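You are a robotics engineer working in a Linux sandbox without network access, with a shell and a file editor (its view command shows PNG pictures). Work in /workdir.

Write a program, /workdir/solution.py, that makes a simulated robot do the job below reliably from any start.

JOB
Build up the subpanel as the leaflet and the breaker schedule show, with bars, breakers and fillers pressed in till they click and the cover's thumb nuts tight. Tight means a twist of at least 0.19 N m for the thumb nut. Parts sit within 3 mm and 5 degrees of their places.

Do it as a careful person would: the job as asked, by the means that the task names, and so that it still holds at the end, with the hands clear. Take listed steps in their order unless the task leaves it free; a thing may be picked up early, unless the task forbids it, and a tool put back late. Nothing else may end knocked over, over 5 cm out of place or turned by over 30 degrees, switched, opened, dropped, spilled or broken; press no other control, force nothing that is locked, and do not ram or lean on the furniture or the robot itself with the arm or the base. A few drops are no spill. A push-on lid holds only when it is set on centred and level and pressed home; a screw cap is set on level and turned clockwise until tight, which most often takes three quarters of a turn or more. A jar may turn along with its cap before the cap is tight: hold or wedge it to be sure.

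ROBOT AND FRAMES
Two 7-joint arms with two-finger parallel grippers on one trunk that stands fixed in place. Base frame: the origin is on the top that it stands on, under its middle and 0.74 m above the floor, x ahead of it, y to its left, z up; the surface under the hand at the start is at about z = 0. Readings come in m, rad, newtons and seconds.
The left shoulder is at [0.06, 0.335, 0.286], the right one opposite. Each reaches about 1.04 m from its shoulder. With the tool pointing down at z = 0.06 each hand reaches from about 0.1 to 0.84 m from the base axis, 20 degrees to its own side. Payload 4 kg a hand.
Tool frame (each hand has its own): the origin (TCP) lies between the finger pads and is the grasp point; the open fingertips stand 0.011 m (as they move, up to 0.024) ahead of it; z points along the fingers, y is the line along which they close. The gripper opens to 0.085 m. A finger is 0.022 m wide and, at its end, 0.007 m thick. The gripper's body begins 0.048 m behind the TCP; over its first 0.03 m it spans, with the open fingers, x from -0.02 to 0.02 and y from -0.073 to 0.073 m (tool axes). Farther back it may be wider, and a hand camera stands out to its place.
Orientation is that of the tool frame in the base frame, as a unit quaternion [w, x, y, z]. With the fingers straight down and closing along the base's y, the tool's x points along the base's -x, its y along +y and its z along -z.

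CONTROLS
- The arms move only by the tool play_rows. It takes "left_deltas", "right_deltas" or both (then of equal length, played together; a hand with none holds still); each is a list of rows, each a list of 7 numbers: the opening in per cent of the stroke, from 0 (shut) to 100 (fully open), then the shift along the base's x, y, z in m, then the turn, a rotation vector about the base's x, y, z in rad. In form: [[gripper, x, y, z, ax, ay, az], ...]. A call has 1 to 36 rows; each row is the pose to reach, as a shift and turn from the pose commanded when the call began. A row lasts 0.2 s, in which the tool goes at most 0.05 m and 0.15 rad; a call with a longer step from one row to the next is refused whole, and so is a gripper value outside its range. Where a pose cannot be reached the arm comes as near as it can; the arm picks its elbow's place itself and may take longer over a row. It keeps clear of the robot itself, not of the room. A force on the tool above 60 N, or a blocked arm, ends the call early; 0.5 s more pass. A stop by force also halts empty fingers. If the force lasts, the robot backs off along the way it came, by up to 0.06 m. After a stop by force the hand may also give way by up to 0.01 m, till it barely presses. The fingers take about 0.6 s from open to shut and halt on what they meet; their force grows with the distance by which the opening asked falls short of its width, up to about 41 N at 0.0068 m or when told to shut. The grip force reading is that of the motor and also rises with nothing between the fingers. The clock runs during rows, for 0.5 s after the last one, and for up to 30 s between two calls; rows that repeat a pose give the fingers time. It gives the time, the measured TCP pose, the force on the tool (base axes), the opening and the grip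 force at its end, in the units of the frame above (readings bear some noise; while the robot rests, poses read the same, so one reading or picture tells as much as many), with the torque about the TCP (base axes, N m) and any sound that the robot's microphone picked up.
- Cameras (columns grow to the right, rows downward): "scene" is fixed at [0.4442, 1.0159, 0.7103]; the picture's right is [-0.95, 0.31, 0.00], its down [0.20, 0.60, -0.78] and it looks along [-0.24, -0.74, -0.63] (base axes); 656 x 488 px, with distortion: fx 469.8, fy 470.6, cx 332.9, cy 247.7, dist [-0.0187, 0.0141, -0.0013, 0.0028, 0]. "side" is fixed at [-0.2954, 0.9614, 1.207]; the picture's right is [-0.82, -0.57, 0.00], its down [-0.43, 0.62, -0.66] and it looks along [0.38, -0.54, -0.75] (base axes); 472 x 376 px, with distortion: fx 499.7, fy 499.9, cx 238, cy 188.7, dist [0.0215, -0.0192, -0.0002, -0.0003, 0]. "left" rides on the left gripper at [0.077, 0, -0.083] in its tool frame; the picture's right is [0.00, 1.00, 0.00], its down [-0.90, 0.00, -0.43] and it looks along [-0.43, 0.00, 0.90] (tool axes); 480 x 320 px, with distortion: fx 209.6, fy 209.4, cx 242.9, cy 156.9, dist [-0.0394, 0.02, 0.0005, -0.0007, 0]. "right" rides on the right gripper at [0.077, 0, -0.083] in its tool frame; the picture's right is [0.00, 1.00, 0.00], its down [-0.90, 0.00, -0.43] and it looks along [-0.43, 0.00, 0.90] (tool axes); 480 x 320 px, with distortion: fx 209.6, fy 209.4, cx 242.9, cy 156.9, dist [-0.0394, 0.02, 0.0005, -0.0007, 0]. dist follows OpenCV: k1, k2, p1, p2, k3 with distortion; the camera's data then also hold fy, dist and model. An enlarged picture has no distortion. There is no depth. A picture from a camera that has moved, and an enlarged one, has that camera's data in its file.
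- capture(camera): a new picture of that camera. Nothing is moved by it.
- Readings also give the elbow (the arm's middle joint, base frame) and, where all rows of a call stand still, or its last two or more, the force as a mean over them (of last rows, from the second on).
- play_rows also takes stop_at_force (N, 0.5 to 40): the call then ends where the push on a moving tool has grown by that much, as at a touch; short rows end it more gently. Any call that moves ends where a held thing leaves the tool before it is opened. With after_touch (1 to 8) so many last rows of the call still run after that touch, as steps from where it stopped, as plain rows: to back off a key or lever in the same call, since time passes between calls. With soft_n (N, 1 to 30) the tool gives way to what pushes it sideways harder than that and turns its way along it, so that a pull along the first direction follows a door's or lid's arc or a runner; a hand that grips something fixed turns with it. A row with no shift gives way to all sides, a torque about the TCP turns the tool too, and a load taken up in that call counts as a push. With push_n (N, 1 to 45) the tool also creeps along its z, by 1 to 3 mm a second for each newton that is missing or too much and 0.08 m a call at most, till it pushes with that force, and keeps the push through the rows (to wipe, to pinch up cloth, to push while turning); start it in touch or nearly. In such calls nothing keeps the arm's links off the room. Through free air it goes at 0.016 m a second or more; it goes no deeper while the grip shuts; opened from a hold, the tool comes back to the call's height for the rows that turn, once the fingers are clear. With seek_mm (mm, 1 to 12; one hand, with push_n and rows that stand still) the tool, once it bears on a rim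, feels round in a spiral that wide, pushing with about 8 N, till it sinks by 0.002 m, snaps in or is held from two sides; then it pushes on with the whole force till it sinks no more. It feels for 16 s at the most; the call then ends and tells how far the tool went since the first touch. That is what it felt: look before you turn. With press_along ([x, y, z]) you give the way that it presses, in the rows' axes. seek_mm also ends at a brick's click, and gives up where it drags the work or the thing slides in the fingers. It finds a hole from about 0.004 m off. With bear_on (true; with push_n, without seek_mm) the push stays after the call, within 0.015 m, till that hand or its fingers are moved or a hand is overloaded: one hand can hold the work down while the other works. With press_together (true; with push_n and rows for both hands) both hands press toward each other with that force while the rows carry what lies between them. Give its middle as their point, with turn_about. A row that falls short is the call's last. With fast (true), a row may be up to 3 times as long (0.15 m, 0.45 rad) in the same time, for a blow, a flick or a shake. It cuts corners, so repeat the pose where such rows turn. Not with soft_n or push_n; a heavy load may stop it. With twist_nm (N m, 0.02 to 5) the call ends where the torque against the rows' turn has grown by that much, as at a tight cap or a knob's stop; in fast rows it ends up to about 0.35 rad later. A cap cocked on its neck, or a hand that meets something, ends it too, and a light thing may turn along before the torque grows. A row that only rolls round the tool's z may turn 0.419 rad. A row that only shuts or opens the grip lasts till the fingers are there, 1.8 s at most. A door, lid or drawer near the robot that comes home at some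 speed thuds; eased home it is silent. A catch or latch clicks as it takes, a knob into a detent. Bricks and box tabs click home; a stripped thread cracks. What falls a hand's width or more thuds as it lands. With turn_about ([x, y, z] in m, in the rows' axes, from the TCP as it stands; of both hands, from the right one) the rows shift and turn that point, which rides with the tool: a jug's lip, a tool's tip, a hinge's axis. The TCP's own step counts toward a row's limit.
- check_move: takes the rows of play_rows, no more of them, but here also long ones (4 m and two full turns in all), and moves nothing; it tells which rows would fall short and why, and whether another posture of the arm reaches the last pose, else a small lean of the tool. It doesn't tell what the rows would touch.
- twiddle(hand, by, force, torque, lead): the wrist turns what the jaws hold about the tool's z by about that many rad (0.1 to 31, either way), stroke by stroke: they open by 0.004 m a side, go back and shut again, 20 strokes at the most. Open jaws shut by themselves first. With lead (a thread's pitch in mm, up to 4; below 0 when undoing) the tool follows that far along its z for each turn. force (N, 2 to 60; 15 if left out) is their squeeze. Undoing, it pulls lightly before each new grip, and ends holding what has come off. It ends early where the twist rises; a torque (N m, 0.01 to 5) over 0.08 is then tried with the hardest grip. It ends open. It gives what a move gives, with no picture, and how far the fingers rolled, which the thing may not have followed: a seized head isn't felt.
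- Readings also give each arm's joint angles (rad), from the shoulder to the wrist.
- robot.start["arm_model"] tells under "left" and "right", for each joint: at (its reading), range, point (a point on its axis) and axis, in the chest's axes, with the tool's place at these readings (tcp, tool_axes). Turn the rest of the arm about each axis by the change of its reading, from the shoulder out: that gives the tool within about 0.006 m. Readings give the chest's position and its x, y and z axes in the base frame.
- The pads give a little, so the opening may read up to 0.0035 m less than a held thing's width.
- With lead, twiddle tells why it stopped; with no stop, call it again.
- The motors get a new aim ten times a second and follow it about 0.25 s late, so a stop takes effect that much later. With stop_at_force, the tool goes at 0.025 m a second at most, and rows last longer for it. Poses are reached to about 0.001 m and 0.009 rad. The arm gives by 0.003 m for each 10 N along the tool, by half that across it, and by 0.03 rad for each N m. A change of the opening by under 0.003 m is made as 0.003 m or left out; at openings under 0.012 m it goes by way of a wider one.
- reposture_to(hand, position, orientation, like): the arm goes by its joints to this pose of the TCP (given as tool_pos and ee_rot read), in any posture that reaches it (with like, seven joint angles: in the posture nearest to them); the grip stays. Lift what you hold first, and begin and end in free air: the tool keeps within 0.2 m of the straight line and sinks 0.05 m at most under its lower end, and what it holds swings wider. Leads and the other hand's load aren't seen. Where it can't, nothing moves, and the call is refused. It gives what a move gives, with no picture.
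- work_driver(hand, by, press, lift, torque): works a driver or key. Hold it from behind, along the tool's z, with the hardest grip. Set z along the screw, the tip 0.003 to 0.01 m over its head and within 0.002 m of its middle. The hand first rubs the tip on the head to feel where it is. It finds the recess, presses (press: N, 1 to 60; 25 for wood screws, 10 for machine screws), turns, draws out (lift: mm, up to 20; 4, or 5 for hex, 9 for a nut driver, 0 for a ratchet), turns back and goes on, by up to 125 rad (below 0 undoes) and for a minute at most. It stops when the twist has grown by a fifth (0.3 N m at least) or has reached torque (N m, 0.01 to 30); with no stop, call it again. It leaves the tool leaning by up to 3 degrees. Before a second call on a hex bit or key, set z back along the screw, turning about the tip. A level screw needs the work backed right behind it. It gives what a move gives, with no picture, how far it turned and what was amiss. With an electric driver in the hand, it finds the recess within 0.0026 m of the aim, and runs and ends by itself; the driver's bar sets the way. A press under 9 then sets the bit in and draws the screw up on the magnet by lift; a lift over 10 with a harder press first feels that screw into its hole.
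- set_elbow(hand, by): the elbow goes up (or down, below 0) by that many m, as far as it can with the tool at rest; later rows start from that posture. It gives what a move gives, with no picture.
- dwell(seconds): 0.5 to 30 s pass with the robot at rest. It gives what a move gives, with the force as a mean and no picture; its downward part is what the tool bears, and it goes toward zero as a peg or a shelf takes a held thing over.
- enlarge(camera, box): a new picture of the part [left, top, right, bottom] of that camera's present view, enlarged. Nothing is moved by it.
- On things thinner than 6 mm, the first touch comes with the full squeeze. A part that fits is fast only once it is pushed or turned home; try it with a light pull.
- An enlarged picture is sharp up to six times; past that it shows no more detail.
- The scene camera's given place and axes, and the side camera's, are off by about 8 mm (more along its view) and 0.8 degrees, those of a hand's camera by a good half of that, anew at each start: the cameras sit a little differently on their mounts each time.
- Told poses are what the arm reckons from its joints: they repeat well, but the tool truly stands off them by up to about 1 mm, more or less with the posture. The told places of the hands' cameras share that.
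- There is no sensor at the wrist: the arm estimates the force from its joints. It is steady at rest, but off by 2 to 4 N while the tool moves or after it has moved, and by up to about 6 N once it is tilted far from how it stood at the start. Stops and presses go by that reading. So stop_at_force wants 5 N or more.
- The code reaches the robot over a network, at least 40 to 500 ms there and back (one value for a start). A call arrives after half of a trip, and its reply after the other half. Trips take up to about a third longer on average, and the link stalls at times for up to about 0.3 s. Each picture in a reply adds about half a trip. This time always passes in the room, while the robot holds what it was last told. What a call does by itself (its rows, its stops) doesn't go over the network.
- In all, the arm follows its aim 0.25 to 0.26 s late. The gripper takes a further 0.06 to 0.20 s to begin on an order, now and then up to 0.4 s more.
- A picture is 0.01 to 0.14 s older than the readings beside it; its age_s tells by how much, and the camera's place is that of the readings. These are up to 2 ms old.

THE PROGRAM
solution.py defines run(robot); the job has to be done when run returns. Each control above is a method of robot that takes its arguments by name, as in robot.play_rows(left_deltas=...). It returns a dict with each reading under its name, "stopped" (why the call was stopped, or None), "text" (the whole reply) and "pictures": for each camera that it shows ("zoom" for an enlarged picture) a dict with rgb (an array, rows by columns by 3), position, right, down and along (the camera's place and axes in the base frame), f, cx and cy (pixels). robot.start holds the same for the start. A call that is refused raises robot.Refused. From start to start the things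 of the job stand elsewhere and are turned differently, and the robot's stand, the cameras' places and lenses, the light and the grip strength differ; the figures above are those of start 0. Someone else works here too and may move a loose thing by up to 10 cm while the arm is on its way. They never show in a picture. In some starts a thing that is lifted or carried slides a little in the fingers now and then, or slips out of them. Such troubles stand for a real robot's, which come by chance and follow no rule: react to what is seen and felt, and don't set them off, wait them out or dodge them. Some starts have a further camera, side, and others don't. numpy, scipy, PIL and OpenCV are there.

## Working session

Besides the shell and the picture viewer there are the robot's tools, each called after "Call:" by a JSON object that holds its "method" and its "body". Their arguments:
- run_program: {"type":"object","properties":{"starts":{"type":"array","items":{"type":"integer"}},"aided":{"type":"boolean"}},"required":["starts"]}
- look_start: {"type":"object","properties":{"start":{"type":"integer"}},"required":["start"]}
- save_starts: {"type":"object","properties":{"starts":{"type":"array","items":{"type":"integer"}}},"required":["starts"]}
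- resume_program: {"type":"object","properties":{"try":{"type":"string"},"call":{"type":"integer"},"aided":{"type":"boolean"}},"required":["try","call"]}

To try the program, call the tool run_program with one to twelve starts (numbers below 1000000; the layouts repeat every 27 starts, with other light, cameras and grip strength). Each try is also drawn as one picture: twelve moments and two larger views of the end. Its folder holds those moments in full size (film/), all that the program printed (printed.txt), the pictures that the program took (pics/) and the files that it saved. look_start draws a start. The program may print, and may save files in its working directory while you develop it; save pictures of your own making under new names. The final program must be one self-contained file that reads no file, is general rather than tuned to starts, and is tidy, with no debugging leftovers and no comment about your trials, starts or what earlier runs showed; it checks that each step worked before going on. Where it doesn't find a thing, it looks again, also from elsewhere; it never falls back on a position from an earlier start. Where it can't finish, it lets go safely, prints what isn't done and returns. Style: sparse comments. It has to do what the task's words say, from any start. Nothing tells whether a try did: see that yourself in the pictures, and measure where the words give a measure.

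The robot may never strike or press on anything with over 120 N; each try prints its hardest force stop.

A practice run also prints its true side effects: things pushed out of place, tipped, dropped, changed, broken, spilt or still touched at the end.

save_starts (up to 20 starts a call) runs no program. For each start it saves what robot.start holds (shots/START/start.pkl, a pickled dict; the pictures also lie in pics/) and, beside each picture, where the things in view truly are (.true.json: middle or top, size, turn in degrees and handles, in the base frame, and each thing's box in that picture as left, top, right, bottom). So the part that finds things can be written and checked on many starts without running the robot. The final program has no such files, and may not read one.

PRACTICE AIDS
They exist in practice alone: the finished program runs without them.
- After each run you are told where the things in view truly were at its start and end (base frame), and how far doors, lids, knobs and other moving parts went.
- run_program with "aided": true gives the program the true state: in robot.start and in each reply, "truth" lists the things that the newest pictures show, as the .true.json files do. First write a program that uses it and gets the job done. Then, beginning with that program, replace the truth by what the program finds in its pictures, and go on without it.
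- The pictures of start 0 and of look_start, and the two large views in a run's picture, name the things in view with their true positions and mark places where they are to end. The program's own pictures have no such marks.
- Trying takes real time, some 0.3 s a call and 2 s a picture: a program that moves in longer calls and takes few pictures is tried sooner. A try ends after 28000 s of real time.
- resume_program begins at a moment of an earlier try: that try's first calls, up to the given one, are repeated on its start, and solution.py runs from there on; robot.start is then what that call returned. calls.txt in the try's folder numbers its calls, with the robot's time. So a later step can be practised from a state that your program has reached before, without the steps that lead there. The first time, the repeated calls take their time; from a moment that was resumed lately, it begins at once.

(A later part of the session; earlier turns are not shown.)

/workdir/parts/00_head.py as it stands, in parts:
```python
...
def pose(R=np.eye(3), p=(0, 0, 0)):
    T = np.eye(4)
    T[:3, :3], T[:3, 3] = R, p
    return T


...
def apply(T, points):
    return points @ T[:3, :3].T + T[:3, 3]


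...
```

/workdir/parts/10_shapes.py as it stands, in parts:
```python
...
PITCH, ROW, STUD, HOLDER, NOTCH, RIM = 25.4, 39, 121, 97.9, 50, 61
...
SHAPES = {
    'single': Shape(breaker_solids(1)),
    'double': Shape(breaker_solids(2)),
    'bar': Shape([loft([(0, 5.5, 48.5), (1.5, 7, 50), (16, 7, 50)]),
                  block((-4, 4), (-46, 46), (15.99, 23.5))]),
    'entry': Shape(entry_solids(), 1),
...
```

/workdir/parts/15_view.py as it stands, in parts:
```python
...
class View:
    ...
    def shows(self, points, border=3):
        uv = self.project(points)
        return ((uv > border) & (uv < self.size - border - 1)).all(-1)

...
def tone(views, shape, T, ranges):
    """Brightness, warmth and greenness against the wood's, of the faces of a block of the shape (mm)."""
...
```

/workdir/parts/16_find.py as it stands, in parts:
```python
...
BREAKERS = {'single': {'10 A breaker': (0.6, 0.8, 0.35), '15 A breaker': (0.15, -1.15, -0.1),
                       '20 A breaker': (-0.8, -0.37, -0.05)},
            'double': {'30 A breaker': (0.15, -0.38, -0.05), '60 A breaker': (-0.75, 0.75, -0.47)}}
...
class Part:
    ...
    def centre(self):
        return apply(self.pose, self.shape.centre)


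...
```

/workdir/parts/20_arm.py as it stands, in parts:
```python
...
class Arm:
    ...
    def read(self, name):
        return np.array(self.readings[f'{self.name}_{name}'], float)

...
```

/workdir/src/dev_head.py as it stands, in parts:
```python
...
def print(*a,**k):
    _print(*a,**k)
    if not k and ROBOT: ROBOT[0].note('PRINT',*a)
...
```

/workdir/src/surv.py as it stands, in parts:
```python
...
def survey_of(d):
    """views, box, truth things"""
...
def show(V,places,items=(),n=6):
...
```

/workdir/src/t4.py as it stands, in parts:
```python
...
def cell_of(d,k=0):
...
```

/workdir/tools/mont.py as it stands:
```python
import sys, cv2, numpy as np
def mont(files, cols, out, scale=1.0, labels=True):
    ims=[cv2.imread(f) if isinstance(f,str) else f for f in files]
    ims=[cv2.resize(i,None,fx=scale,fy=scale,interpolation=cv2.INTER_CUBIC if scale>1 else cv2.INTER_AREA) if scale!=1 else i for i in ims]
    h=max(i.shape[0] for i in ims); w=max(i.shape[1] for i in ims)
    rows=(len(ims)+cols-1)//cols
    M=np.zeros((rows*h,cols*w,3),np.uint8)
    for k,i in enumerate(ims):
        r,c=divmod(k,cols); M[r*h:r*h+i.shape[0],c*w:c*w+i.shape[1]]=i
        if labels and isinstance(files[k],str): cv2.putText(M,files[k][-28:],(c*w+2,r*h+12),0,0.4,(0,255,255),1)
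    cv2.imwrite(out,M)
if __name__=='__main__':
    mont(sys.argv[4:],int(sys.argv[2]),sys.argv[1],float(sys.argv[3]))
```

```bash
cd /workdir && cat parts/60_work* parts/70_build*
```

```text
# ---------------------------------------------------------------- handling parts

Load = namedtuple('Load', 'part pose width origin')
GRIPPED = (0.0008, 0.0006, 0.0008, 0.004, 0.008, 0.015)
BACK = pose(p=-0.08 * Z)


class Handler(Cell):
    """Picking parts up, setting them down and passing them on."""

    def reach(self, arm, T, height=HOVER):
        """Goes to that height over T, in a posture from which the arm can come down to it."""
        if not (self.travel(arm, shifted(T, height * Z)) and arm.can_follow([T])):
            self.barred.append((arm, T))
            raise Trouble(f'a pose is out of the {arm.name} arm\'s reach')

    def feel(self, arm, path, pace=0.005):
        """Follows the path slowly; tells whether it got to the end without a touch."""
        return not self.move(arm, path, pace, stop_at_force=10)['stopped']

    def rise(self, arm, by=HOVER):
        self.move(arm, [shifted(arm.tool, by * Z)], 0.025)

    def sight(self, arm, part):
        view, others = arm.close_up(part.shape, part.pose, 0.02), self.table.things([part])
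        found = refit(part.shape, part.pose, view, ON_TABLE, ON_TABLE, 0.014, neighbours(part.shape, part.pose, others))
        seen = confirm(part.kind, found.pose, [view], others, part.name)
        if seen.score < LIKELY:
            self.table.forget(part)
            raise Trouble(f'the {part.name} is not where it was', part.centre)
        part.pose, part.score = seen.pose, max(part.score, seen.score)
        return seen

    def close(self, arm, part, grasp, origin):
        """Shuts the fingers, which centres the part between them; tells whether they hold it."""
        off = inverse(part.pose @ grasp.skew @ grasp.tool) @ arm.tool
        held = inverse(grasp.tool @ pose(turn(turn_of(off[:3, :3]) * Y), off[:3, 3] * (1, 0, 1)))
        opening = arm.grip
        arm.set_grip(0)
        if -0.0045 < arm.opening - grasp.width < 0.002:
            arm.load = Load(part, held, grasp.width, origin)
        else:
            arm.set_grip(opening)
        return arm.load is not None

    def let_go(self, arm):
        load, arm.load = arm.load, None
        arm.set_grip(load.width + RELEASE)

    def pick(self, arm, part, grasp):
        arm.grip = min(STROKE, grasp.width + grasp.play)
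        self.reach(arm, part.pose @ grasp.skew @ grasp.tool)
        self.sight(arm, part)
        tool = part.pose @ grasp.skew @ grasp.tool
        self.move(arm, [shifted(tool, HOVER * Z), shifted(tool, 0.07 * Z)], 0.02)
        if not (self.feel(arm, [tool]) and self.close(arm, part, grasp, part.pose)):
            self.barred.append((arm, tool))
            self.table.parts.remove(part)
            self.rise(arm)
            raise Trouble(f'the fingers missed the {part.name}', part.centre)
        self.table.parts.remove(part)
        local = inverse(self.table.box) @ part.pose
        if self.table.built.hides(apply(local, part.shape.points), 10 * Z, 2 * MM).any():
            outward = unit((part.centre - self.table.box[:3, 3]) * (1, 1, 0))
            self.feel(arm, [shifted(arm.tool, 0.01 * outward + MM * Z)])
        self.rise(arm)

    def look_at_load(self, arm):
        """Finds how the part sits in the fingers, along which it may have slid; tells whether it was made out."""
        load, axes = arm.load, arm.tool[:3, :3]
        T = arm.tool @ load.pose
        view = arm.close_up(load.part.shape, T, 0.012)
        found = likeliest(*(fit(load.part.shape, shifted(T, slide * MM * axes[:, 2]), [view], GRIPPED, 0.0025, axes)
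                            for slide in (0, 3, 6, 9, 12, -3)))
        if found.support > 0.4:
            arm.load = load._replace(pose=inverse(arm.tool) @ found.pose)
        return found.support > 0.4

    def set_down(self, arm, goal):
        part = arm.load.part
        self.reach(arm, goal @ inverse(arm.load.pose))
        leeway = 0.007 if self.look_at_load(arm) else 0.022
        tool = goal @ inverse(arm.load.pose)
        self.move(arm, [shifted(tool, HOVER * Z), shifted(tool, 0.07 * Z)], 0.02)
        if self.feel(arm, [shifted(tool, 0.003 * Z)]):
            self.feel(arm, [shifted(tool, -0.5 * MM * Z)], 0.002)
        if arm.tool[2, 3] > tool[2, 3] + leeway:
            TABLE.paint([apply(goal, part.shape.corners)], 0.04, self.table.clutter)
            arm.load = arm.load._replace(origin=None)
            self.rise(arm)
            raise Trouble(f'something is in the way of the {part.name}', goal[:3, 3])
        self.let_go(arm)
        part.pose = goal
        self.table.parts.append(part)
        self.rise(arm)

    def hand_over(self, giver, meeting, grasp):
        taker, part = self.other(giver), giver.load.part
        self.reach(giver, meeting @ inverse(giver.load.pose), 0)
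        self.look_at_load(giver)
        part.pose = giver.tool @ giver.load.pose
        taker.grip = grasp.width + 0.016
        if not self.travel(taker, part.pose @ grasp.tool @ BACK, alone=False):
            raise Trouble('the hands cannot meet')
        view = taker.close_up(part.shape, part.pose, 0.012)
        blockers = [(finger_shape(round(giver.opening / MM)), giver.tool)]
        part.pose = search_fit(part.shape, part.pose, view, (0.002,) * 3 + (0.01,) * 3, 0.008, blockers).pose
        tool = part.pose @ grasp.tool
        self.move(taker, [tool @ BACK, tool @ pose(p=-0.025 * Z)], 0.02)
        taken = self.feel(taker, [tool]) and self.close(taker, part, grasp, None)
        if taken:
            self.let_go(giver)
        empty = giver if taken else taker
        self.move(empty, [empty.tool @ BACK], 0.02)
        self.park(empty)
        if not taken:
            raise Trouble(f'the other hand missed the {part.name}')

    def put_down(self, arm):
        """Frees the hand: the part goes back to where it lay, or else to a free place."""
        part, held, width, goal = arm.load
        if goal is None:
            landings = Planner(self, part).landings(arm, Grasp(inverse(held), width), side_up(part.kind, -held[2, :3]),
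                                                    arm.tool[:3, 3])
            goal = next(landings, (0, None))[1]
        if goal is None:
            raise Trouble(f'there is no room to put the {part.name} down')
        arm.load = arm.load._replace(origin=None)
        self.set_down(arm, goal)
# ---------------------------------------------------------------- building up

BOX_SEEN = (0.002, 0.002, 0.001, 0.002, 0.002, 0.005)
BOX_LOST = (0.01, 0.01, 0.002, 0.002, 0.002, 0.05)
TIGHT, THREAD = 0.36, 1.0
# How far above its seat a part that has found its way in may come to rest.
REST_GAPS = {'single': 0.0035, 'double': 0.0035, 'bar': 0.003, 'filler': 0.003, 'entry': 0.003, 'cover': 0.0018,
             'nut': 0.0085}


class Builder(Handler):
    """Seating the parts, step by step."""

    def look_at_box(self, arm):
        blockers = [(arm.load.part.shape, arm.tool @ arm.load.pose)] if arm.load else []
        view = arm.picture((40, 0, 440, 267))
        found = refit(self.table.built, arm.box, view, BOX_SEEN, BOX_LOST, 0.012, blockers=blockers)
        arm.box = found.pose
        return found

    def clicked(self, arm):
        return 'snap' in arm.heard or 'click' in arm.heard

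    def press(self, arm, force, **options):
        self.move(arm, [arm.tool], rest=8, push_n=force, press_along=[0, 0, -1], **options)

    def press_home(self, arm):
        """Presses until the click is heard."""
        for force in (35, 45):
            if not self.clicked(arm):
                self.press(arm, force)
        return self.clicked(arm)

    def lower(self, arm, goal, seek):
        """Lines the held part up over its seat and lowers it; tells whether it went in."""
        kind = arm.load.part.kind
        height = max(HOVER - goal[2, 3], 0.045)
        self.reach(arm, arm.box @ goal @ inverse(arm.load.pose), height)
        self.look_at_load(arm)
        if kind != 'cover':
            self.look_at_box(arm)
        tool = self.target = arm.box @ goal @ inverse(arm.load.pose)
        aside = arm.box[:3, 0] * MM * (1 if kind in BREAKERS else np.sign(goal[0, 3]) * (kind == 'filler'))
        self.move(arm, [shifted(tool, height * Z + aside)], 0.02, rest=1)
        arm.heard = ''
        if self.feel(arm, [shifted(tool, 0.009 * Z + aside), shifted(tool, 0.007 * Z)]):
            self.feel(arm, [tool], 0.002)
        if seek and arm.tool[2, 3] - tool[2, 3] > REST_GAPS[kind]:
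            self.press(arm, 10, seek_mm=4)
        return arm.tool[2, 3] - tool[2, 3] < REST_GAPS[kind]

    def tamp(self, part, seat):
        """Presses on the middle of a part in its seat, with the fingers shut."""
        for _, (arm, grasp, goal) in ranked(Planner(self, part, seat).ways_in(PRESSES[part.kind]))[:2]:
            goal = inverse(self.table.box) @ goal
            arm.grip = 0
            self.reach(arm, arm.box @ goal @ grasp.tool, 0.06)
            self.look_at_box(arm)
            tool = arm.box @ goal @ grasp.tool
            self.move(arm, [shifted(tool, 0.06 * Z), shifted(tool, 0.03 * Z)], 0.02)
            arm.heard = ''
            self.feel(arm, [tool])
            home = self.press_home(arm)
            self.rise(arm, 0.06)
            if home:
                return True
        return False

    def screw_on(self, arm):
        """Turns the nut that stands on its stud; tells whether it ran down and came tight."""
        arm.load, turned = None, 0
        for _ in range(6):
            reply = arm.call('twiddle', hand=arm.name, by=30, lead=THREAD, torque=TIGHT)
            arm.grip, turned = arm.opening, turned + reply['fingers rolled']
            if 'twist' in str(reply['stopped']):
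                return turned > 20
        return False

    def seat(self, arm, goal):
        """Puts the held part into its seat and makes it fast; goal is that pose in the box."""
        part = arm.load.part
        for attempt in range(3):
            if self.lower(arm, goal, seek=attempt > 0):
                if part.kind == 'entry':
                    self.press(arm, 15)
                if part.kind in ('entry', 'cover', 'nut') or self.press_home(arm) or part.kind in PRESSES:
                    break
            if not self.feel(arm, [shifted(arm.tool, 0.03 * Z)]):
                break
        else:
            raise Trouble(f'the {part.name} does not go into its seat')
        if part.kind == 'nut':
            fast = self.screw_on(arm)
        else:
            fast = part.kind not in PRESSES or self.clicked(arm)
            self.let_go(arm)
        self.rise(arm)
        if not fast and part.kind in PRESSES:
            fast = self.tamp(part, goal)
        if part.kind in ('entry', 'cover') and not self.inspect(arm, part, goal):
            raise Trouble(f'the {part.name} did not stay in its seat', self.table.box[:3, 3])
        self.table.built = self.table.built.joined(part.shape, goal)
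        self.needed[part.name] -= 1
        return fast

    def inspect(self, arm, part, goal):
        """Whether the part is seen in its seat."""
        T = arm.box @ goal
        view = arm.close_up(part.shape, T, 0.02)
        found = refit(part.shape, T, view, (0.001,) * 3 + (0.01,) * 3, (0.005,) * 3 + (0.1,) * 3, 0.008,
                      [(self.table.built, arm.box)])
        self.inspected = found
        return found.support > 0.4 and np.abs(apply(found.pose - T, part.shape.corners)).max() < 0.004

    def choose(self, name, seat):
        """The part to move next with its planner, what to do and how; a neighbour in the way goes first."""
        parts = sorted((part for part in self.table.parts if part.name == name),
                       key=lambda part: np.linalg.norm(part.centre - self.table.box[:3, 3]) - (part.pose[2, 2] > 0.97))
        for part in parts:
            planner = Planner(self, part, seat)
            way = planner.next_move(part.pose)
            if way:
                return part, planner, *way
        for part, count in itertools.product(parts, range(1, 6)):
            jam = part.centre if Planner(self, part, seat).seatings else apply(self.table.box, seat[:3, 3])
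            others = sorted((other for other in self.table.parts if other is not part and other.kind != 'cover'),
                            key=lambda other: np.linalg.norm(other.centre - jam))[:count]
            if len(others) == count and Planner(self, part, seat, others).next_move(part.pose):
                for other in others[::-1]:
                    planner = Planner(self, other)
                    way = planner.set_aside(other.pose, lambda T: np.linalg.norm(T[:3, 3] - jam) > 0.18)
                    if way:
                        return other, planner, *way
        if not parts:
            raise Trouble(f'no {name} is seen')
        self.table.forget(parts[0])
        raise Trouble(f'there is no way to take the {name}', parts[0].centre)

    def bring(self, name, seat):
        """Moves a part of that name until it is in the seat; tells whether it is fast there."""
        for _ in range(9):
            part, planner, action, move = self.choose(name, seat)
            if action == 'seat' and part.kind == 'cover':
                self.reach(move.arm, move.goal @ move.grasp.tool, 0.045)
                self.look_at_box(move.arm)
            self.pick(move.arm, part, move.grasp)
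            if action == 'pass':
                _, meeting, grasp = planner.meeting(move.arm, move.grasp)
                self.hand_over(move.arm, meeting, grasp)
                action, move = planner.after_pass(self.other(move.arm), grasp)
            if action == 'seat':
                return self.seat(move.arm, inverse(self.table.box) @ move.goal)
            self.set_down(move.arm, move.goal)
        raise Trouble(f'the {name} does not get nearer to its seat')

    def free_hands(self):
        for arm, _ in itertools.product(self.arms, range(3)):
            try:
                if arm.load:
                    self.put_down(arm)
            except Trouble as trouble:
                print('Trouble:', trouble)

    def install(self, name, place):
        """One step of the leaflet, tried again after each trouble unless the same one keeps coming."""
        seat, troubles, look_at = pose(p=np.array(place) * MM), Counter(), None
        while troubles.total() < 14 and max(troubles.values(), default=0) < 5:
            try:
                if look_at is not None:
                    self.look_around(look_at)
                if self.missing()[name]:
                    self.take_stock(self.survey(troubles.total() * 25 * DEG))
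                return self.bring(name, seat)
            except Trouble as trouble:
                print(f'Trouble with the {name}:', trouble)
                troubles[str(trouble)] += 1
                look_at = trouble.place
                self.free_hands()
        return False


def run(robot):
    builder, open_steps = Builder(robot), list(STEPS)
    try:
        builder.get_bearings()
        while open_steps and builder.install(*open_steps[0]):
            open_steps.pop(0)
    except (Trouble, robot.Refused) as trouble:
        print('Trouble:', trouble)
    try:
        builder.free_hands()
        for arm in builder.arms:
            builder.park(arm)
    except (Trouble, robot.Refused) as trouble:
        print('Trouble:', trouble)
    print('Not done: ' + ', '.join(name for name, _ in open_steps) if open_steps else 'The subpanel is built up.')
```

```bash
cd /workdir && cat dev.sh mk.sh src/dev_head.py src/full.py src/surv.py src/t4.py layouts.txt; ls runs | tail -40; nproc; free -g
```

```text
#!/bin/bash
echo "RESUME=${1:-None}; LAST=${2:-17}" > /tmp/cfg.py; /workdir/mk.sh src/dev_head.py /tmp/cfg.py src/full.py
#!/bin/bash
cd /workdir; for f in parts/*.py; do cat $f; echo; echo; done > solution.py; for f in "$@"; do cat $f >> solution.py; done; python3 -m py_compile solution.py; date


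import pickle, time as _time, os as _os, sys as _sys, traceback as _tb
np.set_printoptions(precision=2, suppress=True, linewidth=200)
class Recorder:
    def __init__(s, robot, first=0):
        s._r=robot; s.start=robot.start; s.Refused=robot.Refused; s.log=[]; s.truth=robot.start.get('truth'); s.t_robot=0; s.n=first; s.trace=open('trace.txt','w',buffering=1)
        if not first: pickle.dump(robot.start,open('start.pkl','wb'))
    def note(s,*a): print('   ',*a,file=s.trace)
    def __getattr__(s,name):
        if name.startswith('_'): raise AttributeError(name)
        def f(**k):
            t=_time.time(); fr=_sys._getframe(1); stack=[]
            while fr and len(stack)<8:
                if fr.f_code.co_name not in ('call','follow','move','picture','wrapped','run','<module>','<listcomp>') and 'solution' in fr.f_code.co_filename: stack.append(fr.f_code.co_name)
                fr=fr.f_back
            try: r=getattr(s._r,name)(**k)
            except s.Refused as e:
                s.log.append((name,k,str(e))); print(s.n,name,'REFUSED',e,file=s.trace); raise
            s.t_robot+=_time.time()-t; s.n+=1
            if r.get('truth'): s.truth=r['truth']
            d=dict(r); d['pictures']={c:{a:b for a,b in p.items() if a!='rgb'} for c,p in r.get('pictures',{}).items()}; d['dt']=_time.time()-t; d['n']=s.n
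            s.log.append((name,k,d))
            h=k.get('hand') or k.get('camera') or ('left' if 'left_deltas' in k else 'right')
            line=f"{s.n} {r.get('time_s',0):.0f}s {name[:4]} {h[0]} {'<'.join(stack[:3])}"
            if h+'_tool_pos' in r and name!='enlarge':
                line+=f" p{(np.array(r[h+'_tool_pos'])*1000).round(1)} F{np.array(r[h+'_wrist_force']).round(0)} w{r[h+'_grip_width']*1000:.1f}"
            extra={a:b for a,b in r.items() if not a.startswith(('left_','right_','chest')) and a not in ('time_s','text','pictures','truth') and 'joints allow' not in a and b}
            print(line,extra or '',file=s.trace); return r
        return f
    def dump(s): pickle.dump(s.log,open('log.pkl','wb'))
_View=View
_os.makedirs('views',exist_ok=True)
class View(_View):
    def __init__(s,z,a):
        _View.__init__(s,z,a); s.d=dict(z,hand=a.name,tool=a.tool,opening=a.opening,call=a.robot.n,error=a.camera_error,wood=a.wood)
        pickle.dump(s.d,open(f'views/{a.robot.n}.pkl','wb')); s.n=a.robot.n; s.d=None
def save_state(c,tag):
    robot=c.arms[0].robot
    st=dict(n=robot.n,readings={k:v for k,v in c.arms[0].readings.items() if k.startswith(('left_','right_'))},
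        arms=[{k:v for k,v in vars(a).items() if k not in('robot','readings','load')} for a in c.arms],
        table={k:v for k,v in vars(c.table).items() if k not in('parts','built')},parts=[(p.kind,p.name,p.pose,p.score) for p in c.table.parts],
        built=vars(c.table.built),rest={k:v for k,v in vars(c).items() if k in ('needed','done')})
    st['table']['clutter']=st['table']['clutter'].astype(np.float16)
    import gzip
    pickle.dump(st,gzip.open(f'state_{tag}.pkl','wb',1)); robot.note('STATE',tag,'at call',robot.n)
def load_state(cls,robot,path):
    import gzip
    st=pickle.load(gzip.open(path,'rb')); c=cls.__new__(cls); c.arms=[]; c.barred=[]
    robot=Recorder(robot,st['n']) if robot is not None else None
    for d in st['arms']:
        a=Arm.__new__(Arm); vars(a).update(d); a.robot=robot; a.readings=st['readings']; a.load=None; c.arms.append(a)
    c.table=Table.__new__(Table); vars(c.table).update(st['table']); c.table.clutter=c.table.clutter.astype(np.float32)
    c.table.parts=[Part(*p) for p in st['parts']]; c.table.built=Shape.__new__(Shape); vars(c.table.built).update(st['built']); vars(c).update(st['rest'])
    return c,robot
def spy(cls,name,after):
    f=getattr(cls,name)
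    def wrapped(s,*a,**k):
        before=dict(parts=list(s.table.parts),load=[x.load for x in s.arms],box=[x.box for x in s.arms],poses=[x.pose for x in a if isinstance(x,Part)])
        try: r=f(s,*a,**k)
        except Trouble as e: r=e
        try: after(s,a,r,before)
        except Exception as e: s.arms[0].robot.note('SPY ERROR',name,repr(e))
        if isinstance(r,Trouble): raise r
        return r
    setattr(cls,name,wrapped)
def dpose(A,B,R=np.eye(3)):
    s=step_between(A,B); return np.r_[s[:3]@R*1000,np.degrees(s[3:]@R)].round(1)
FITS=[]
NAMES={'cable entry':'entry','subpanel cover':'cover','double breaker':'double','single breaker':'single','neutral bar':'bar','ground bar':'bar','filler plate':'filler','thumb nut':'nut'}
def _rec(robot,kind,T,prior=None):
    FITS.append((robot.n,kind,T,prior,robot.truth)); pickle.dump(FITS,open('fits.pkl','wb'))
def _true(robot,kind,T):
    tr=robot.truth; tr=tr['things'] if isinstance(tr,dict) else tr or []
    c=apply(T,SHAPES[kind].centre); t=min((t for t in tr if NAMES.get(t['name'])==kind),key=lambda t:np.linalg.norm(c-t['centre']),default=None)
    return f"true-est {((t['centre']-c)*1000).round(1)} z{t['centre'][2]} tilt {t['tilt']} yaw {t['yaw']}" if t else ''
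def _load(s,a,r,b):
    arm=a[0]; i=s.arms.index(arm)
    if isinstance(r,Trouble): arm.robot.note('load lost',r); _rec(arm.robot,b['load'][i].part.kind,arm.tool@b['load'][i].pose); return
    T=arm.tool@arm.load.pose
    arm.robot.note('load moved',dpose(b['load'][i].pose,arm.load.pose),r,_true(arm.robot,arm.load.part.kind,T)); _rec(arm.robot,arm.load.part.kind,T,arm.tool@b['load'][i].pose)
def _box(s,a,r,b):
    arm=a[0]; i=s.arms.index(arm)
    if isinstance(r,Trouble): arm.robot.note('box lost',r); _rec(arm.robot,'box',arm.box); return
    arm.robot.note('box moved',dpose(b['box'][i],arm.box),'support %.2f'%r.support); _rec(arm.robot,'box',r.pose,b['box'][i])
def _sight(s,a,r,b):
    a[0].robot.note('sight',a[1].name,dpose(b['poses'][0],a[1].pose),r if isinstance(r,Trouble) else 'score %.2f'%r.score,_true(a[0].robot,a[1].kind,a[1].pose)); _rec(a[0].robot,a[1].kind,a[1].pose,b['poses'][0])
def _inspect(s,a,r,b):
    arm,part,goal=a[:3]; T=arm.box@goal
    if isinstance(r,Trouble): arm.robot.note('inspect',r); return
    ok,r=r,s.inspected; arm.robot.note('inspect',ok,part.name,dpose(T,r.pose),'support %.2f'%r.support,'| seat',_true(arm.robot,part.kind,T)); _rec(arm.robot,part.kind,r.pose,T)
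def _lower(s,a,r,b):
    a[0].robot.note('lower',r,'gap %.1f'%((a[0].tool-s.target)[2,3]*1000) if hasattr(s,'target') else '')
def _choose(s,a,r,b):
    s.arms[0].robot.note('choose',r if isinstance(r,Trouble) else (r[0].name,r[0].centre.round(3),r[2],r[3].arm.name))
def _stock(s,a,r,b):
    s.arms[0].robot.note('stock missing',dict(s.missing()),[(p.name[:2],*(p.centre*1000).round().astype(int).tolist(),float(round(p.score,2))) for p in s.table.parts if p not in b['parts']])
for _n,_f in dict(look_at_load=_load,look_at_box=_box,sight=_sight,inspect=_inspect,lower=_lower,choose=_choose,take_stock=_stock).items(): spy(Builder,_n,_f)
_print=print
def print(*a,**k):
    _print(*a,**k)
    if not k and ROBOT: ROBOT[0].note('PRINT',*a)
ROBOT=[]
_run=run
def run(robot):
    global Builder, STEPS
    t=_time.time(); B=Builder; first=0
    if RESUME:
        c,robot=load_state(B,robot,RESUME[0]); first=RESUME[1]; c.get_bearings=lambda: None
    else:
        robot=Recorder(robot); c=B(robot)
    ROBOT.append(robot); ALL=STEPS; STEPS=STEPS[first:LAST]; Builder=lambda robot: c; install=c.install
    def step(name,place):
        k=ALL.index((name,place)); save_state(c,k); robot.note('STEP',k,name); return install(name,place)
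    c.install=step
    try: _run(robot)
    finally:
        robot.dump(); robot.note('real',round(_time.time()-t),round(robot.t_robot))
import sys; _a=sys.argv; sys.argv=sys.argv[:1]
exec(open('/workdir/src/t4.py').read().split("if __name__")[0]); sys.argv=_a
def survey_of(d):
    """views, box, truth things"""
    if os.path.exists(d+'/state_0.pkl'):
        c=cell_of(d); arms={a.name:a for a in c.arms}; fa={n:FakeArm(n) for n in arms}; V=[]
        for n in arms: fa[n].camera_error,fa[n].wood=arms[n].camera_error,arms[n].wood
        for l in open(d+'/trace.txt'):
            if 'enla' in l and 'look<survey<get_bearings' in l:
                p=pickle.load(open(f'{d}/views/{l.split()[0]}.pkl','rb')); a=fa[p['hand']]; a.tool,a.opening=p['tool'],p['opening']; v=View(p,a); v.rgb=p['rgb']; v.n=p['call']; V.append(v)
        tr=[]
        for x in pickle.load(open(d+'/log.pkl','rb')):
            if isinstance(x[2],dict) and x[2].get('truth') and x[2]['n']<=V[-1].n:
                t=x[2]['truth']; t=t['things'] if isinstance(t,dict) else t
                tr+=[q for q in t if q['name'] in KIND and all(np.linalg.norm(np.subtract(q['centre'],o['centre']))>0.005 for o in tr)]
        return V,c.table.box,tr
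    V,fa,st=load_run(d); return V,fa['right'].box,[]
def show(V,places,items=(),n=6):
    ims=[]
    for p in places:
        k=0
        for v in V:
            if v.shows(np.array([p]),10).all() and k<n:
                u=v.project(np.array(p)).astype(int); im=draw(v,items,2); fg=cv2.cvtColor(cv2.resize((v.foreground*255).astype(np.uint8),None,fx=2,fy=2),cv2.COLOR_GRAY2BGR); k+=1
                ims.append(np.vstack([cv2.getRectSubPix(q,(260,200),(float(2*u[0]),float(2*u[1]))) for q in (im,fg)]))
    mont(ims,6,'/workdir/v/a.png',1)
# offline planner test on state_0.pkl files or survey dirs
exec(open('/workdir/src/offline.py').read())
import os,gzip
class C: pass
def cell_of(d,k=0):
    c=C(); c.barred=[]
    if os.path.exists(d+f'/state_{k}.pkl'):
        st=pickle.load(gzip.open(d+f'/state_{k}.pkl')); c.arms=[]
        for x in st['arms']:
            a=Arm.__new__(Arm); vars(a).update(x); a.readings=st['readings']; a.load=None; c.arms.append(a)
        c.table=Table.__new__(Table); vars(c.table).update(st['table']); c.table.clutter=c.table.clutter.astype(np.float32); c.table.parts=[Part(*p) for p in st['parts']]; c.table.built=Shape.__new__(Shape); vars(c.table.built).update(st['built']); c.needed=st['rest']['needed']
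    else:
        V,fa,st=load_run(d); c.arms=[Arm(Fake(st),n,st) for n in('left','right')]
        tb=c.table=Table(c.arms); tb.box=fa['right'].box; tb.parts=[Part(*a) for a in pickle.load(open(d+'/parts.pkl','rb'))]
        tb.map_clutter(V)
    if not hasattr(c.table,'area') or c.table.area.all(): c.table.mark_out()
    c.table.phantoms=getattr(c.table,'phantoms',[]); c.__class__=Builder
    return c
def dry(c,stop=None):
    tb=c.table; out=[]
    for k,(name,p) in enumerate(STEPS):
        if k==stop: break
        seat=pose(p=np.array(p)*MM); txt=name[:2]+':'
        for _ in range(9):
            try: part,P,act,mv=c.choose(name,seat)
            except Trouble as e: txt+='FAIL'; part=next((q for q in tb.parts if q.name==name),None); break
            txt+=('*' if part.name!=name else '')+mv.arm.name[0].upper()+('~' if mv.grasp.play>PLAY else '')+('' if part.kind not in BREAKERS or act=='seat' or mv.grasp.width==0.076 else str(round(mv.grasp.width*1000)))+{'seat':'s','pass':'p','set down':'d','drag':'g'}[act]
            if act=='pass':
                e,T,g=P.meeting(mv.arm,mv.grasp); act,mv=P.after_pass(c.other(mv.arm),g); txt+=act[2].replace('t','d').replace('a','s')
            if act=='seat':
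                lean=round(np.degrees(np.arccos(-mv.grasp.tool[2,2]))); txt+=str(lean or ''); break
            part.pose=mv.goal
        else: txt+='LOOP'
        if part in tb.parts: tb.parts.remove(part)
        tb.built=tb.built.joined(SHAPES[KINDS[name]],seat); out.append(txt)
    return out
if __name__=='__main__':
    for d in sys.argv[1:]:
        c=cell_of(d); t=time.time(); out=dry(c)
        print(d.split('start')[-1],(c.table.box[:2,3]*100).round(),'%ds'%(time.time()-t),*out)
runs/011_start0 runs/021_start1 runs/019_start2 runs/011_start3 runs/012_start4 runs/012_start5 runs/019_start6 runs/012_start7 runs/012_start8 runs/012_start9 runs/012_start10 runs/019_start11 runs/019_start12 runs/012_start13
runs/020_start14 runs/020_start15 runs/020_start16 runs/020_start17 runs/021_start18 runs/021_start19 runs/020_start20 runs/020_start21 runs/021_start22 runs/021_start23 runs/021_start24 runs/021_start25 runs/021_start26
011_start0
011_start3
012_start1
012_start10
012_start11
012_start12
012_start13
012_start2
012_start4
012_start5
012_start6
012_start7
012_start8
012_start9
013_start0
014_start0
015_start0
016_start0
017_start0
018_start10
019_start11
019_start12
019_start2
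019_start6
020_start14
020_start15
020_start16
020_start17
020_start18
020_start19
020_start20
020_start21
021_start1
021_start18
021_start19
021_start22
021_start23
021_start24
021_start25
021_start26
2
               total        used        free      shared  buff/cache   available
Mem:               3           0           3           0           0           3
Swap:              0           0           0
```

```bash
cd /workdir && cat src/offline.py && cat src/t11.py && cat > src/t12.py <<'EOF'
exec(open('/workdir/src/surv.py').read())
# colours of all breakers found in surveys
def colours(kind,T,views):
    shape=SHAPES[kind]; wide = PITCH / 2 * (kind == 'double')
    body = tone(views, shape, T, ((-12.4 - wide, 12.4 + wide), (-38, 38), (6, 45)))
    toggle = tone(views, shape, T, ((-4.5 - wide, 4.5 + wide), (-3.9, 3.9), (60, 70.7)))
    return np.r_[body,toggle]
for d in sys.argv[1:]:
    V,box,tr=survey_of(d); c=cell_of(d)
    print(d)
    for p in c.table.parts:
        if p.kind in BREAKERS:
            near=[v for v in V if v.shows(apply(p.pose,p.shape.corners)).mean()>0.5]
            print('  ',p.name,p.centre.round(2),p.pose[2,:3].round(),len(near),'%.2f'%p.score,colours(p.kind,p.pose,near).round(2))
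EOF
OMP_NUM_THREADS=1 timeout 570 python3 src/t12.py runs/021_start25
```

```text
import pickle,sys,glob,json,time
sys.path.insert(0,'/workdir/tools')
from mont import mont
for f in sorted(glob.glob('/workdir/parts/*.py')): exec(compile(open(f).read(),f,'exec'))
np.set_printoptions(precision=2,suppress=True,linewidth=170)
class Fake:
    class Refused(Exception): pass
    def __init__(s,start): s.start=start
class FakeArm:
    def __init__(s,name): s.name=name; s.camera_error=np.eye(4)
def load_views(d,arms=None,name='views.pkl'):
    arms=arms or {n:FakeArm(n) for n in('left','right')}; V=[]
    for p in pickle.load(open(f'{d}/{name}','rb')):
        a=arms[p['hand']]; a.tool,a.opening=p['tool'],p['opening']; v=View(p,a); v.rgb=p['rgb']; v.d=p; V.append(v)
    for a in arms.values():
        if not hasattr(a,'wood'): a.wood=wood_tone([v for v in V if v.arm is a][:18])
    return V,arms
def draw(v,items,scale=2,gamma=0.7):
    im=cv2.resize((255*(v.rgb[...,::-1]/255.)**gamma).astype(np.uint8),None,fx=scale,fy=scale,interpolation=cv2.INTER_CUBIC)
    for it in items:
        sh,T=it[:2]; k,o=v.open_edges(sh,T,it[2] if len(it)>2 else ())
        for u in v.project(apply(T,sh.points[k])):
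            q=np.round((u+.5)*scale-.5).astype(int); im[q[1]:q[1]+1+(scale>2),q[0]:q[0]+1+(scale>2)]=(255,0,255)
    return im
def yaw_of(T): return np.degrees(np.arctan2(-T[0,1],T[1,1]))
KIND={'cable entry':'entry','subpanel cover':'cover','double breaker':'double','single breaker':'single','neutral bar':'bar','ground bar':'bar','filler plate':'filler','thumb nut':'nut'}
def load_run(d):
    V,arms=load_views(d); out=pickle.load(open(d+'/out.pkl','rb'))
    for n,a in arms.items(): a.camera_error,a.box=out[n]
    return V,arms,pickle.load(open(d+'/start.pkl','rb'))
exec(open('/workdir/src/surv.py').read())
need=Counter(n for n,_ in STEPS)
for d in sys.argv[1:]:
    V,box,tr=survey_of(d); out=d.split('/')[-1]; tb=cell_of(d).table
    t0=time.time(); P=find_parts(V,USUAL_RESTS,True,[(BOX,box)],need,lambda p:True); t0=time.time()-t0
    bad=[(p.name,p.centre.round(2)) for p in P if tr and p.kind!='nut' and min(np.linalg.norm(t['centre']-p.centre) for t in tr)>0.005]
    t1=time.time(); F=find_parts(V,USUAL_RESTS+ODD_RESTS,tb.area,[(BOX,box)]+[(p.shape,p.pose) for p in P],Counter(['cable entry','filler']),lambda p:True)
    print(out,'%.0fs %.0fs'%(t0,time.time()-t1),'miss',dict(need-Counter(p.name for p in P)),bad,'low',[(p.kind[:2],float(round(p.score,2))) for p in sorted(P,key=lambda p:p.score)[:3]],'false',[(p.kind[:2],float(round(p.score,2)),*(p.centre[:2]*100).round().astype(int).tolist()) for p in sorted(F,key=lambda p:-p.score)[:3]],flush=True)
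runs/021_start25
   20 A breaker [ 0.3  -0.19  0.01] [ 1. -0.  0.] 4 1.52 [-0.86 -0.44 -0.06 -1.14 -0.4  -0.05]
   20 A breaker [0.48 0.19 0.01] [ 1. -0.  0.] 2 1.56 [-1.01 -0.4  -0.05 -1.13 -0.38 -0.06]
   20 A breaker [ 0.33 -0.05  0.01] [ 1. -0.  0.] 3 1.46 [ 0.4  -0.36 -0.03 -0.76  0.03  0.09]
   60 A breaker [ 0.21 -0.04  0.02] [ 1. -0. -0.] 3 1.47 [-0.89 -0.43 -0.05 -0.84  0.19 -0.27]
   15 A breaker [ 0.44 -0.27  0.01] [ 1.  0. -0.] 2 1.65 [ 0.14 -0.47 -0.05 -0.46 -1.31 -0.09]
   15 A breaker [ 0.33 -0.35  0.01] [ 1. -0. -0.] 3 1.65 [ 0.1  -0.47 -0.05 -0.53 -1.24 -0.1 ]
   30 A breaker [ 0.55 -0.32  0.03] [ 1.  0. -0.] 2 1.51 [ 0.15 -0.47 -0.05 -0.97 -0.39 -0.05]
```

```bash
cd /workdir && cat > src/t10.py <<'EOF'
exec(open('/workdir/src/surv.py').read())
d='runs/021_start25'
V,box,tr=survey_of(d); c=cell_of(d)
show(V,[(0.33,-0.05,0.012),(0.21,-0.04,0.02)],[(p.shape,p.pose) for p in c.table.parts if p.kind in BREAKERS],3)
EOF
OMP_NUM_THREADS=1 timeout 570 python3 src/t10.py; OMP_NUM_THREADS=1 timeout 570 python3 src/t12.py $(cat layouts.txt) > /tmp/cols.txt; grep -c . /tmp/cols.txt; for n in 10 15 20 30 60; do echo $n; grep " $n A" /tmp/cols.txt | sed 's/.*\] [0-9] [0-9.]* \[//; s/\]//' | python3 -c "
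import sys,numpy as np
a=np.array([[float(x) for x in l.split()] for l in sys.stdin]); np.set_printoptions(precision=2,suppress=True); print(len(a)); print(np.nanpercentile(a,[0,10,50,90,100],axis=0))"; done
```

```text
242
10
26
[[ 0.04 -0.4  -0.05 -1.08  0.23  0.13]
 [ 0.44 -0.38 -0.04 -0.77  0.57  0.24]
 [ 0.57 -0.38 -0.04 -0.17  0.79  0.35]
 [ 0.66 -0.36 -0.03  0.08  1.11  0.48]
 [ 0.69 -0.32 -0.02  0.27  1.2   0.52]]
15
54
[[-0.47 -0.5  -0.06 -1.71 -1.43 -0.13]
 [-0.04 -0.48 -0.05 -1.06 -1.37 -0.12]
 [ 0.13 -0.46 -0.05 -0.61 -1.2  -0.1 ]
 [ 0.26 -0.45 -0.04 -0.23 -0.94 -0.07]
 [ 0.4  -0.41 -0.03 -0.06 -0.71 -0.06]]
20
81
[[-1.69 -0.47 -0.07 -2.13 -0.48 -0.07]
 [-1.16 -0.46 -0.07 -1.55 -0.44 -0.07]
 [-0.84 -0.44 -0.06 -0.99 -0.39 -0.05]
 [-0.62 -0.38 -0.04 -0.64 -0.31 -0.03]
 [ 0.4  -0.22 -0.03 -0.36  0.03  0.09]]
30
27
[[-0.39 -0.49 -0.05 -1.68 -0.45 -0.06]
 [-0.05 -0.47 -0.05 -1.65 -0.41 -0.05]
 [ 0.14 -0.46 -0.05 -1.05 -0.36 -0.05]
 [ 0.21 -0.45 -0.04 -0.8  -0.31 -0.03]
 [ 0.3  -0.35 -0.04 -0.42 -0.23 -0.01]]
60
27
[[-1.31 -0.46 -0.07 -1.49  0.19 -0.55]
 [-1.07 -0.46 -0.07 -1.2   0.54 -0.54]
 [-0.85 -0.44 -0.06 -0.81  0.77 -0.5 ]
 [-0.63 -0.41 -0.05 -0.44  0.9  -0.41]
 [-0.59 -0.25 -0.03 -0.22  1.08 -0.27]]
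```

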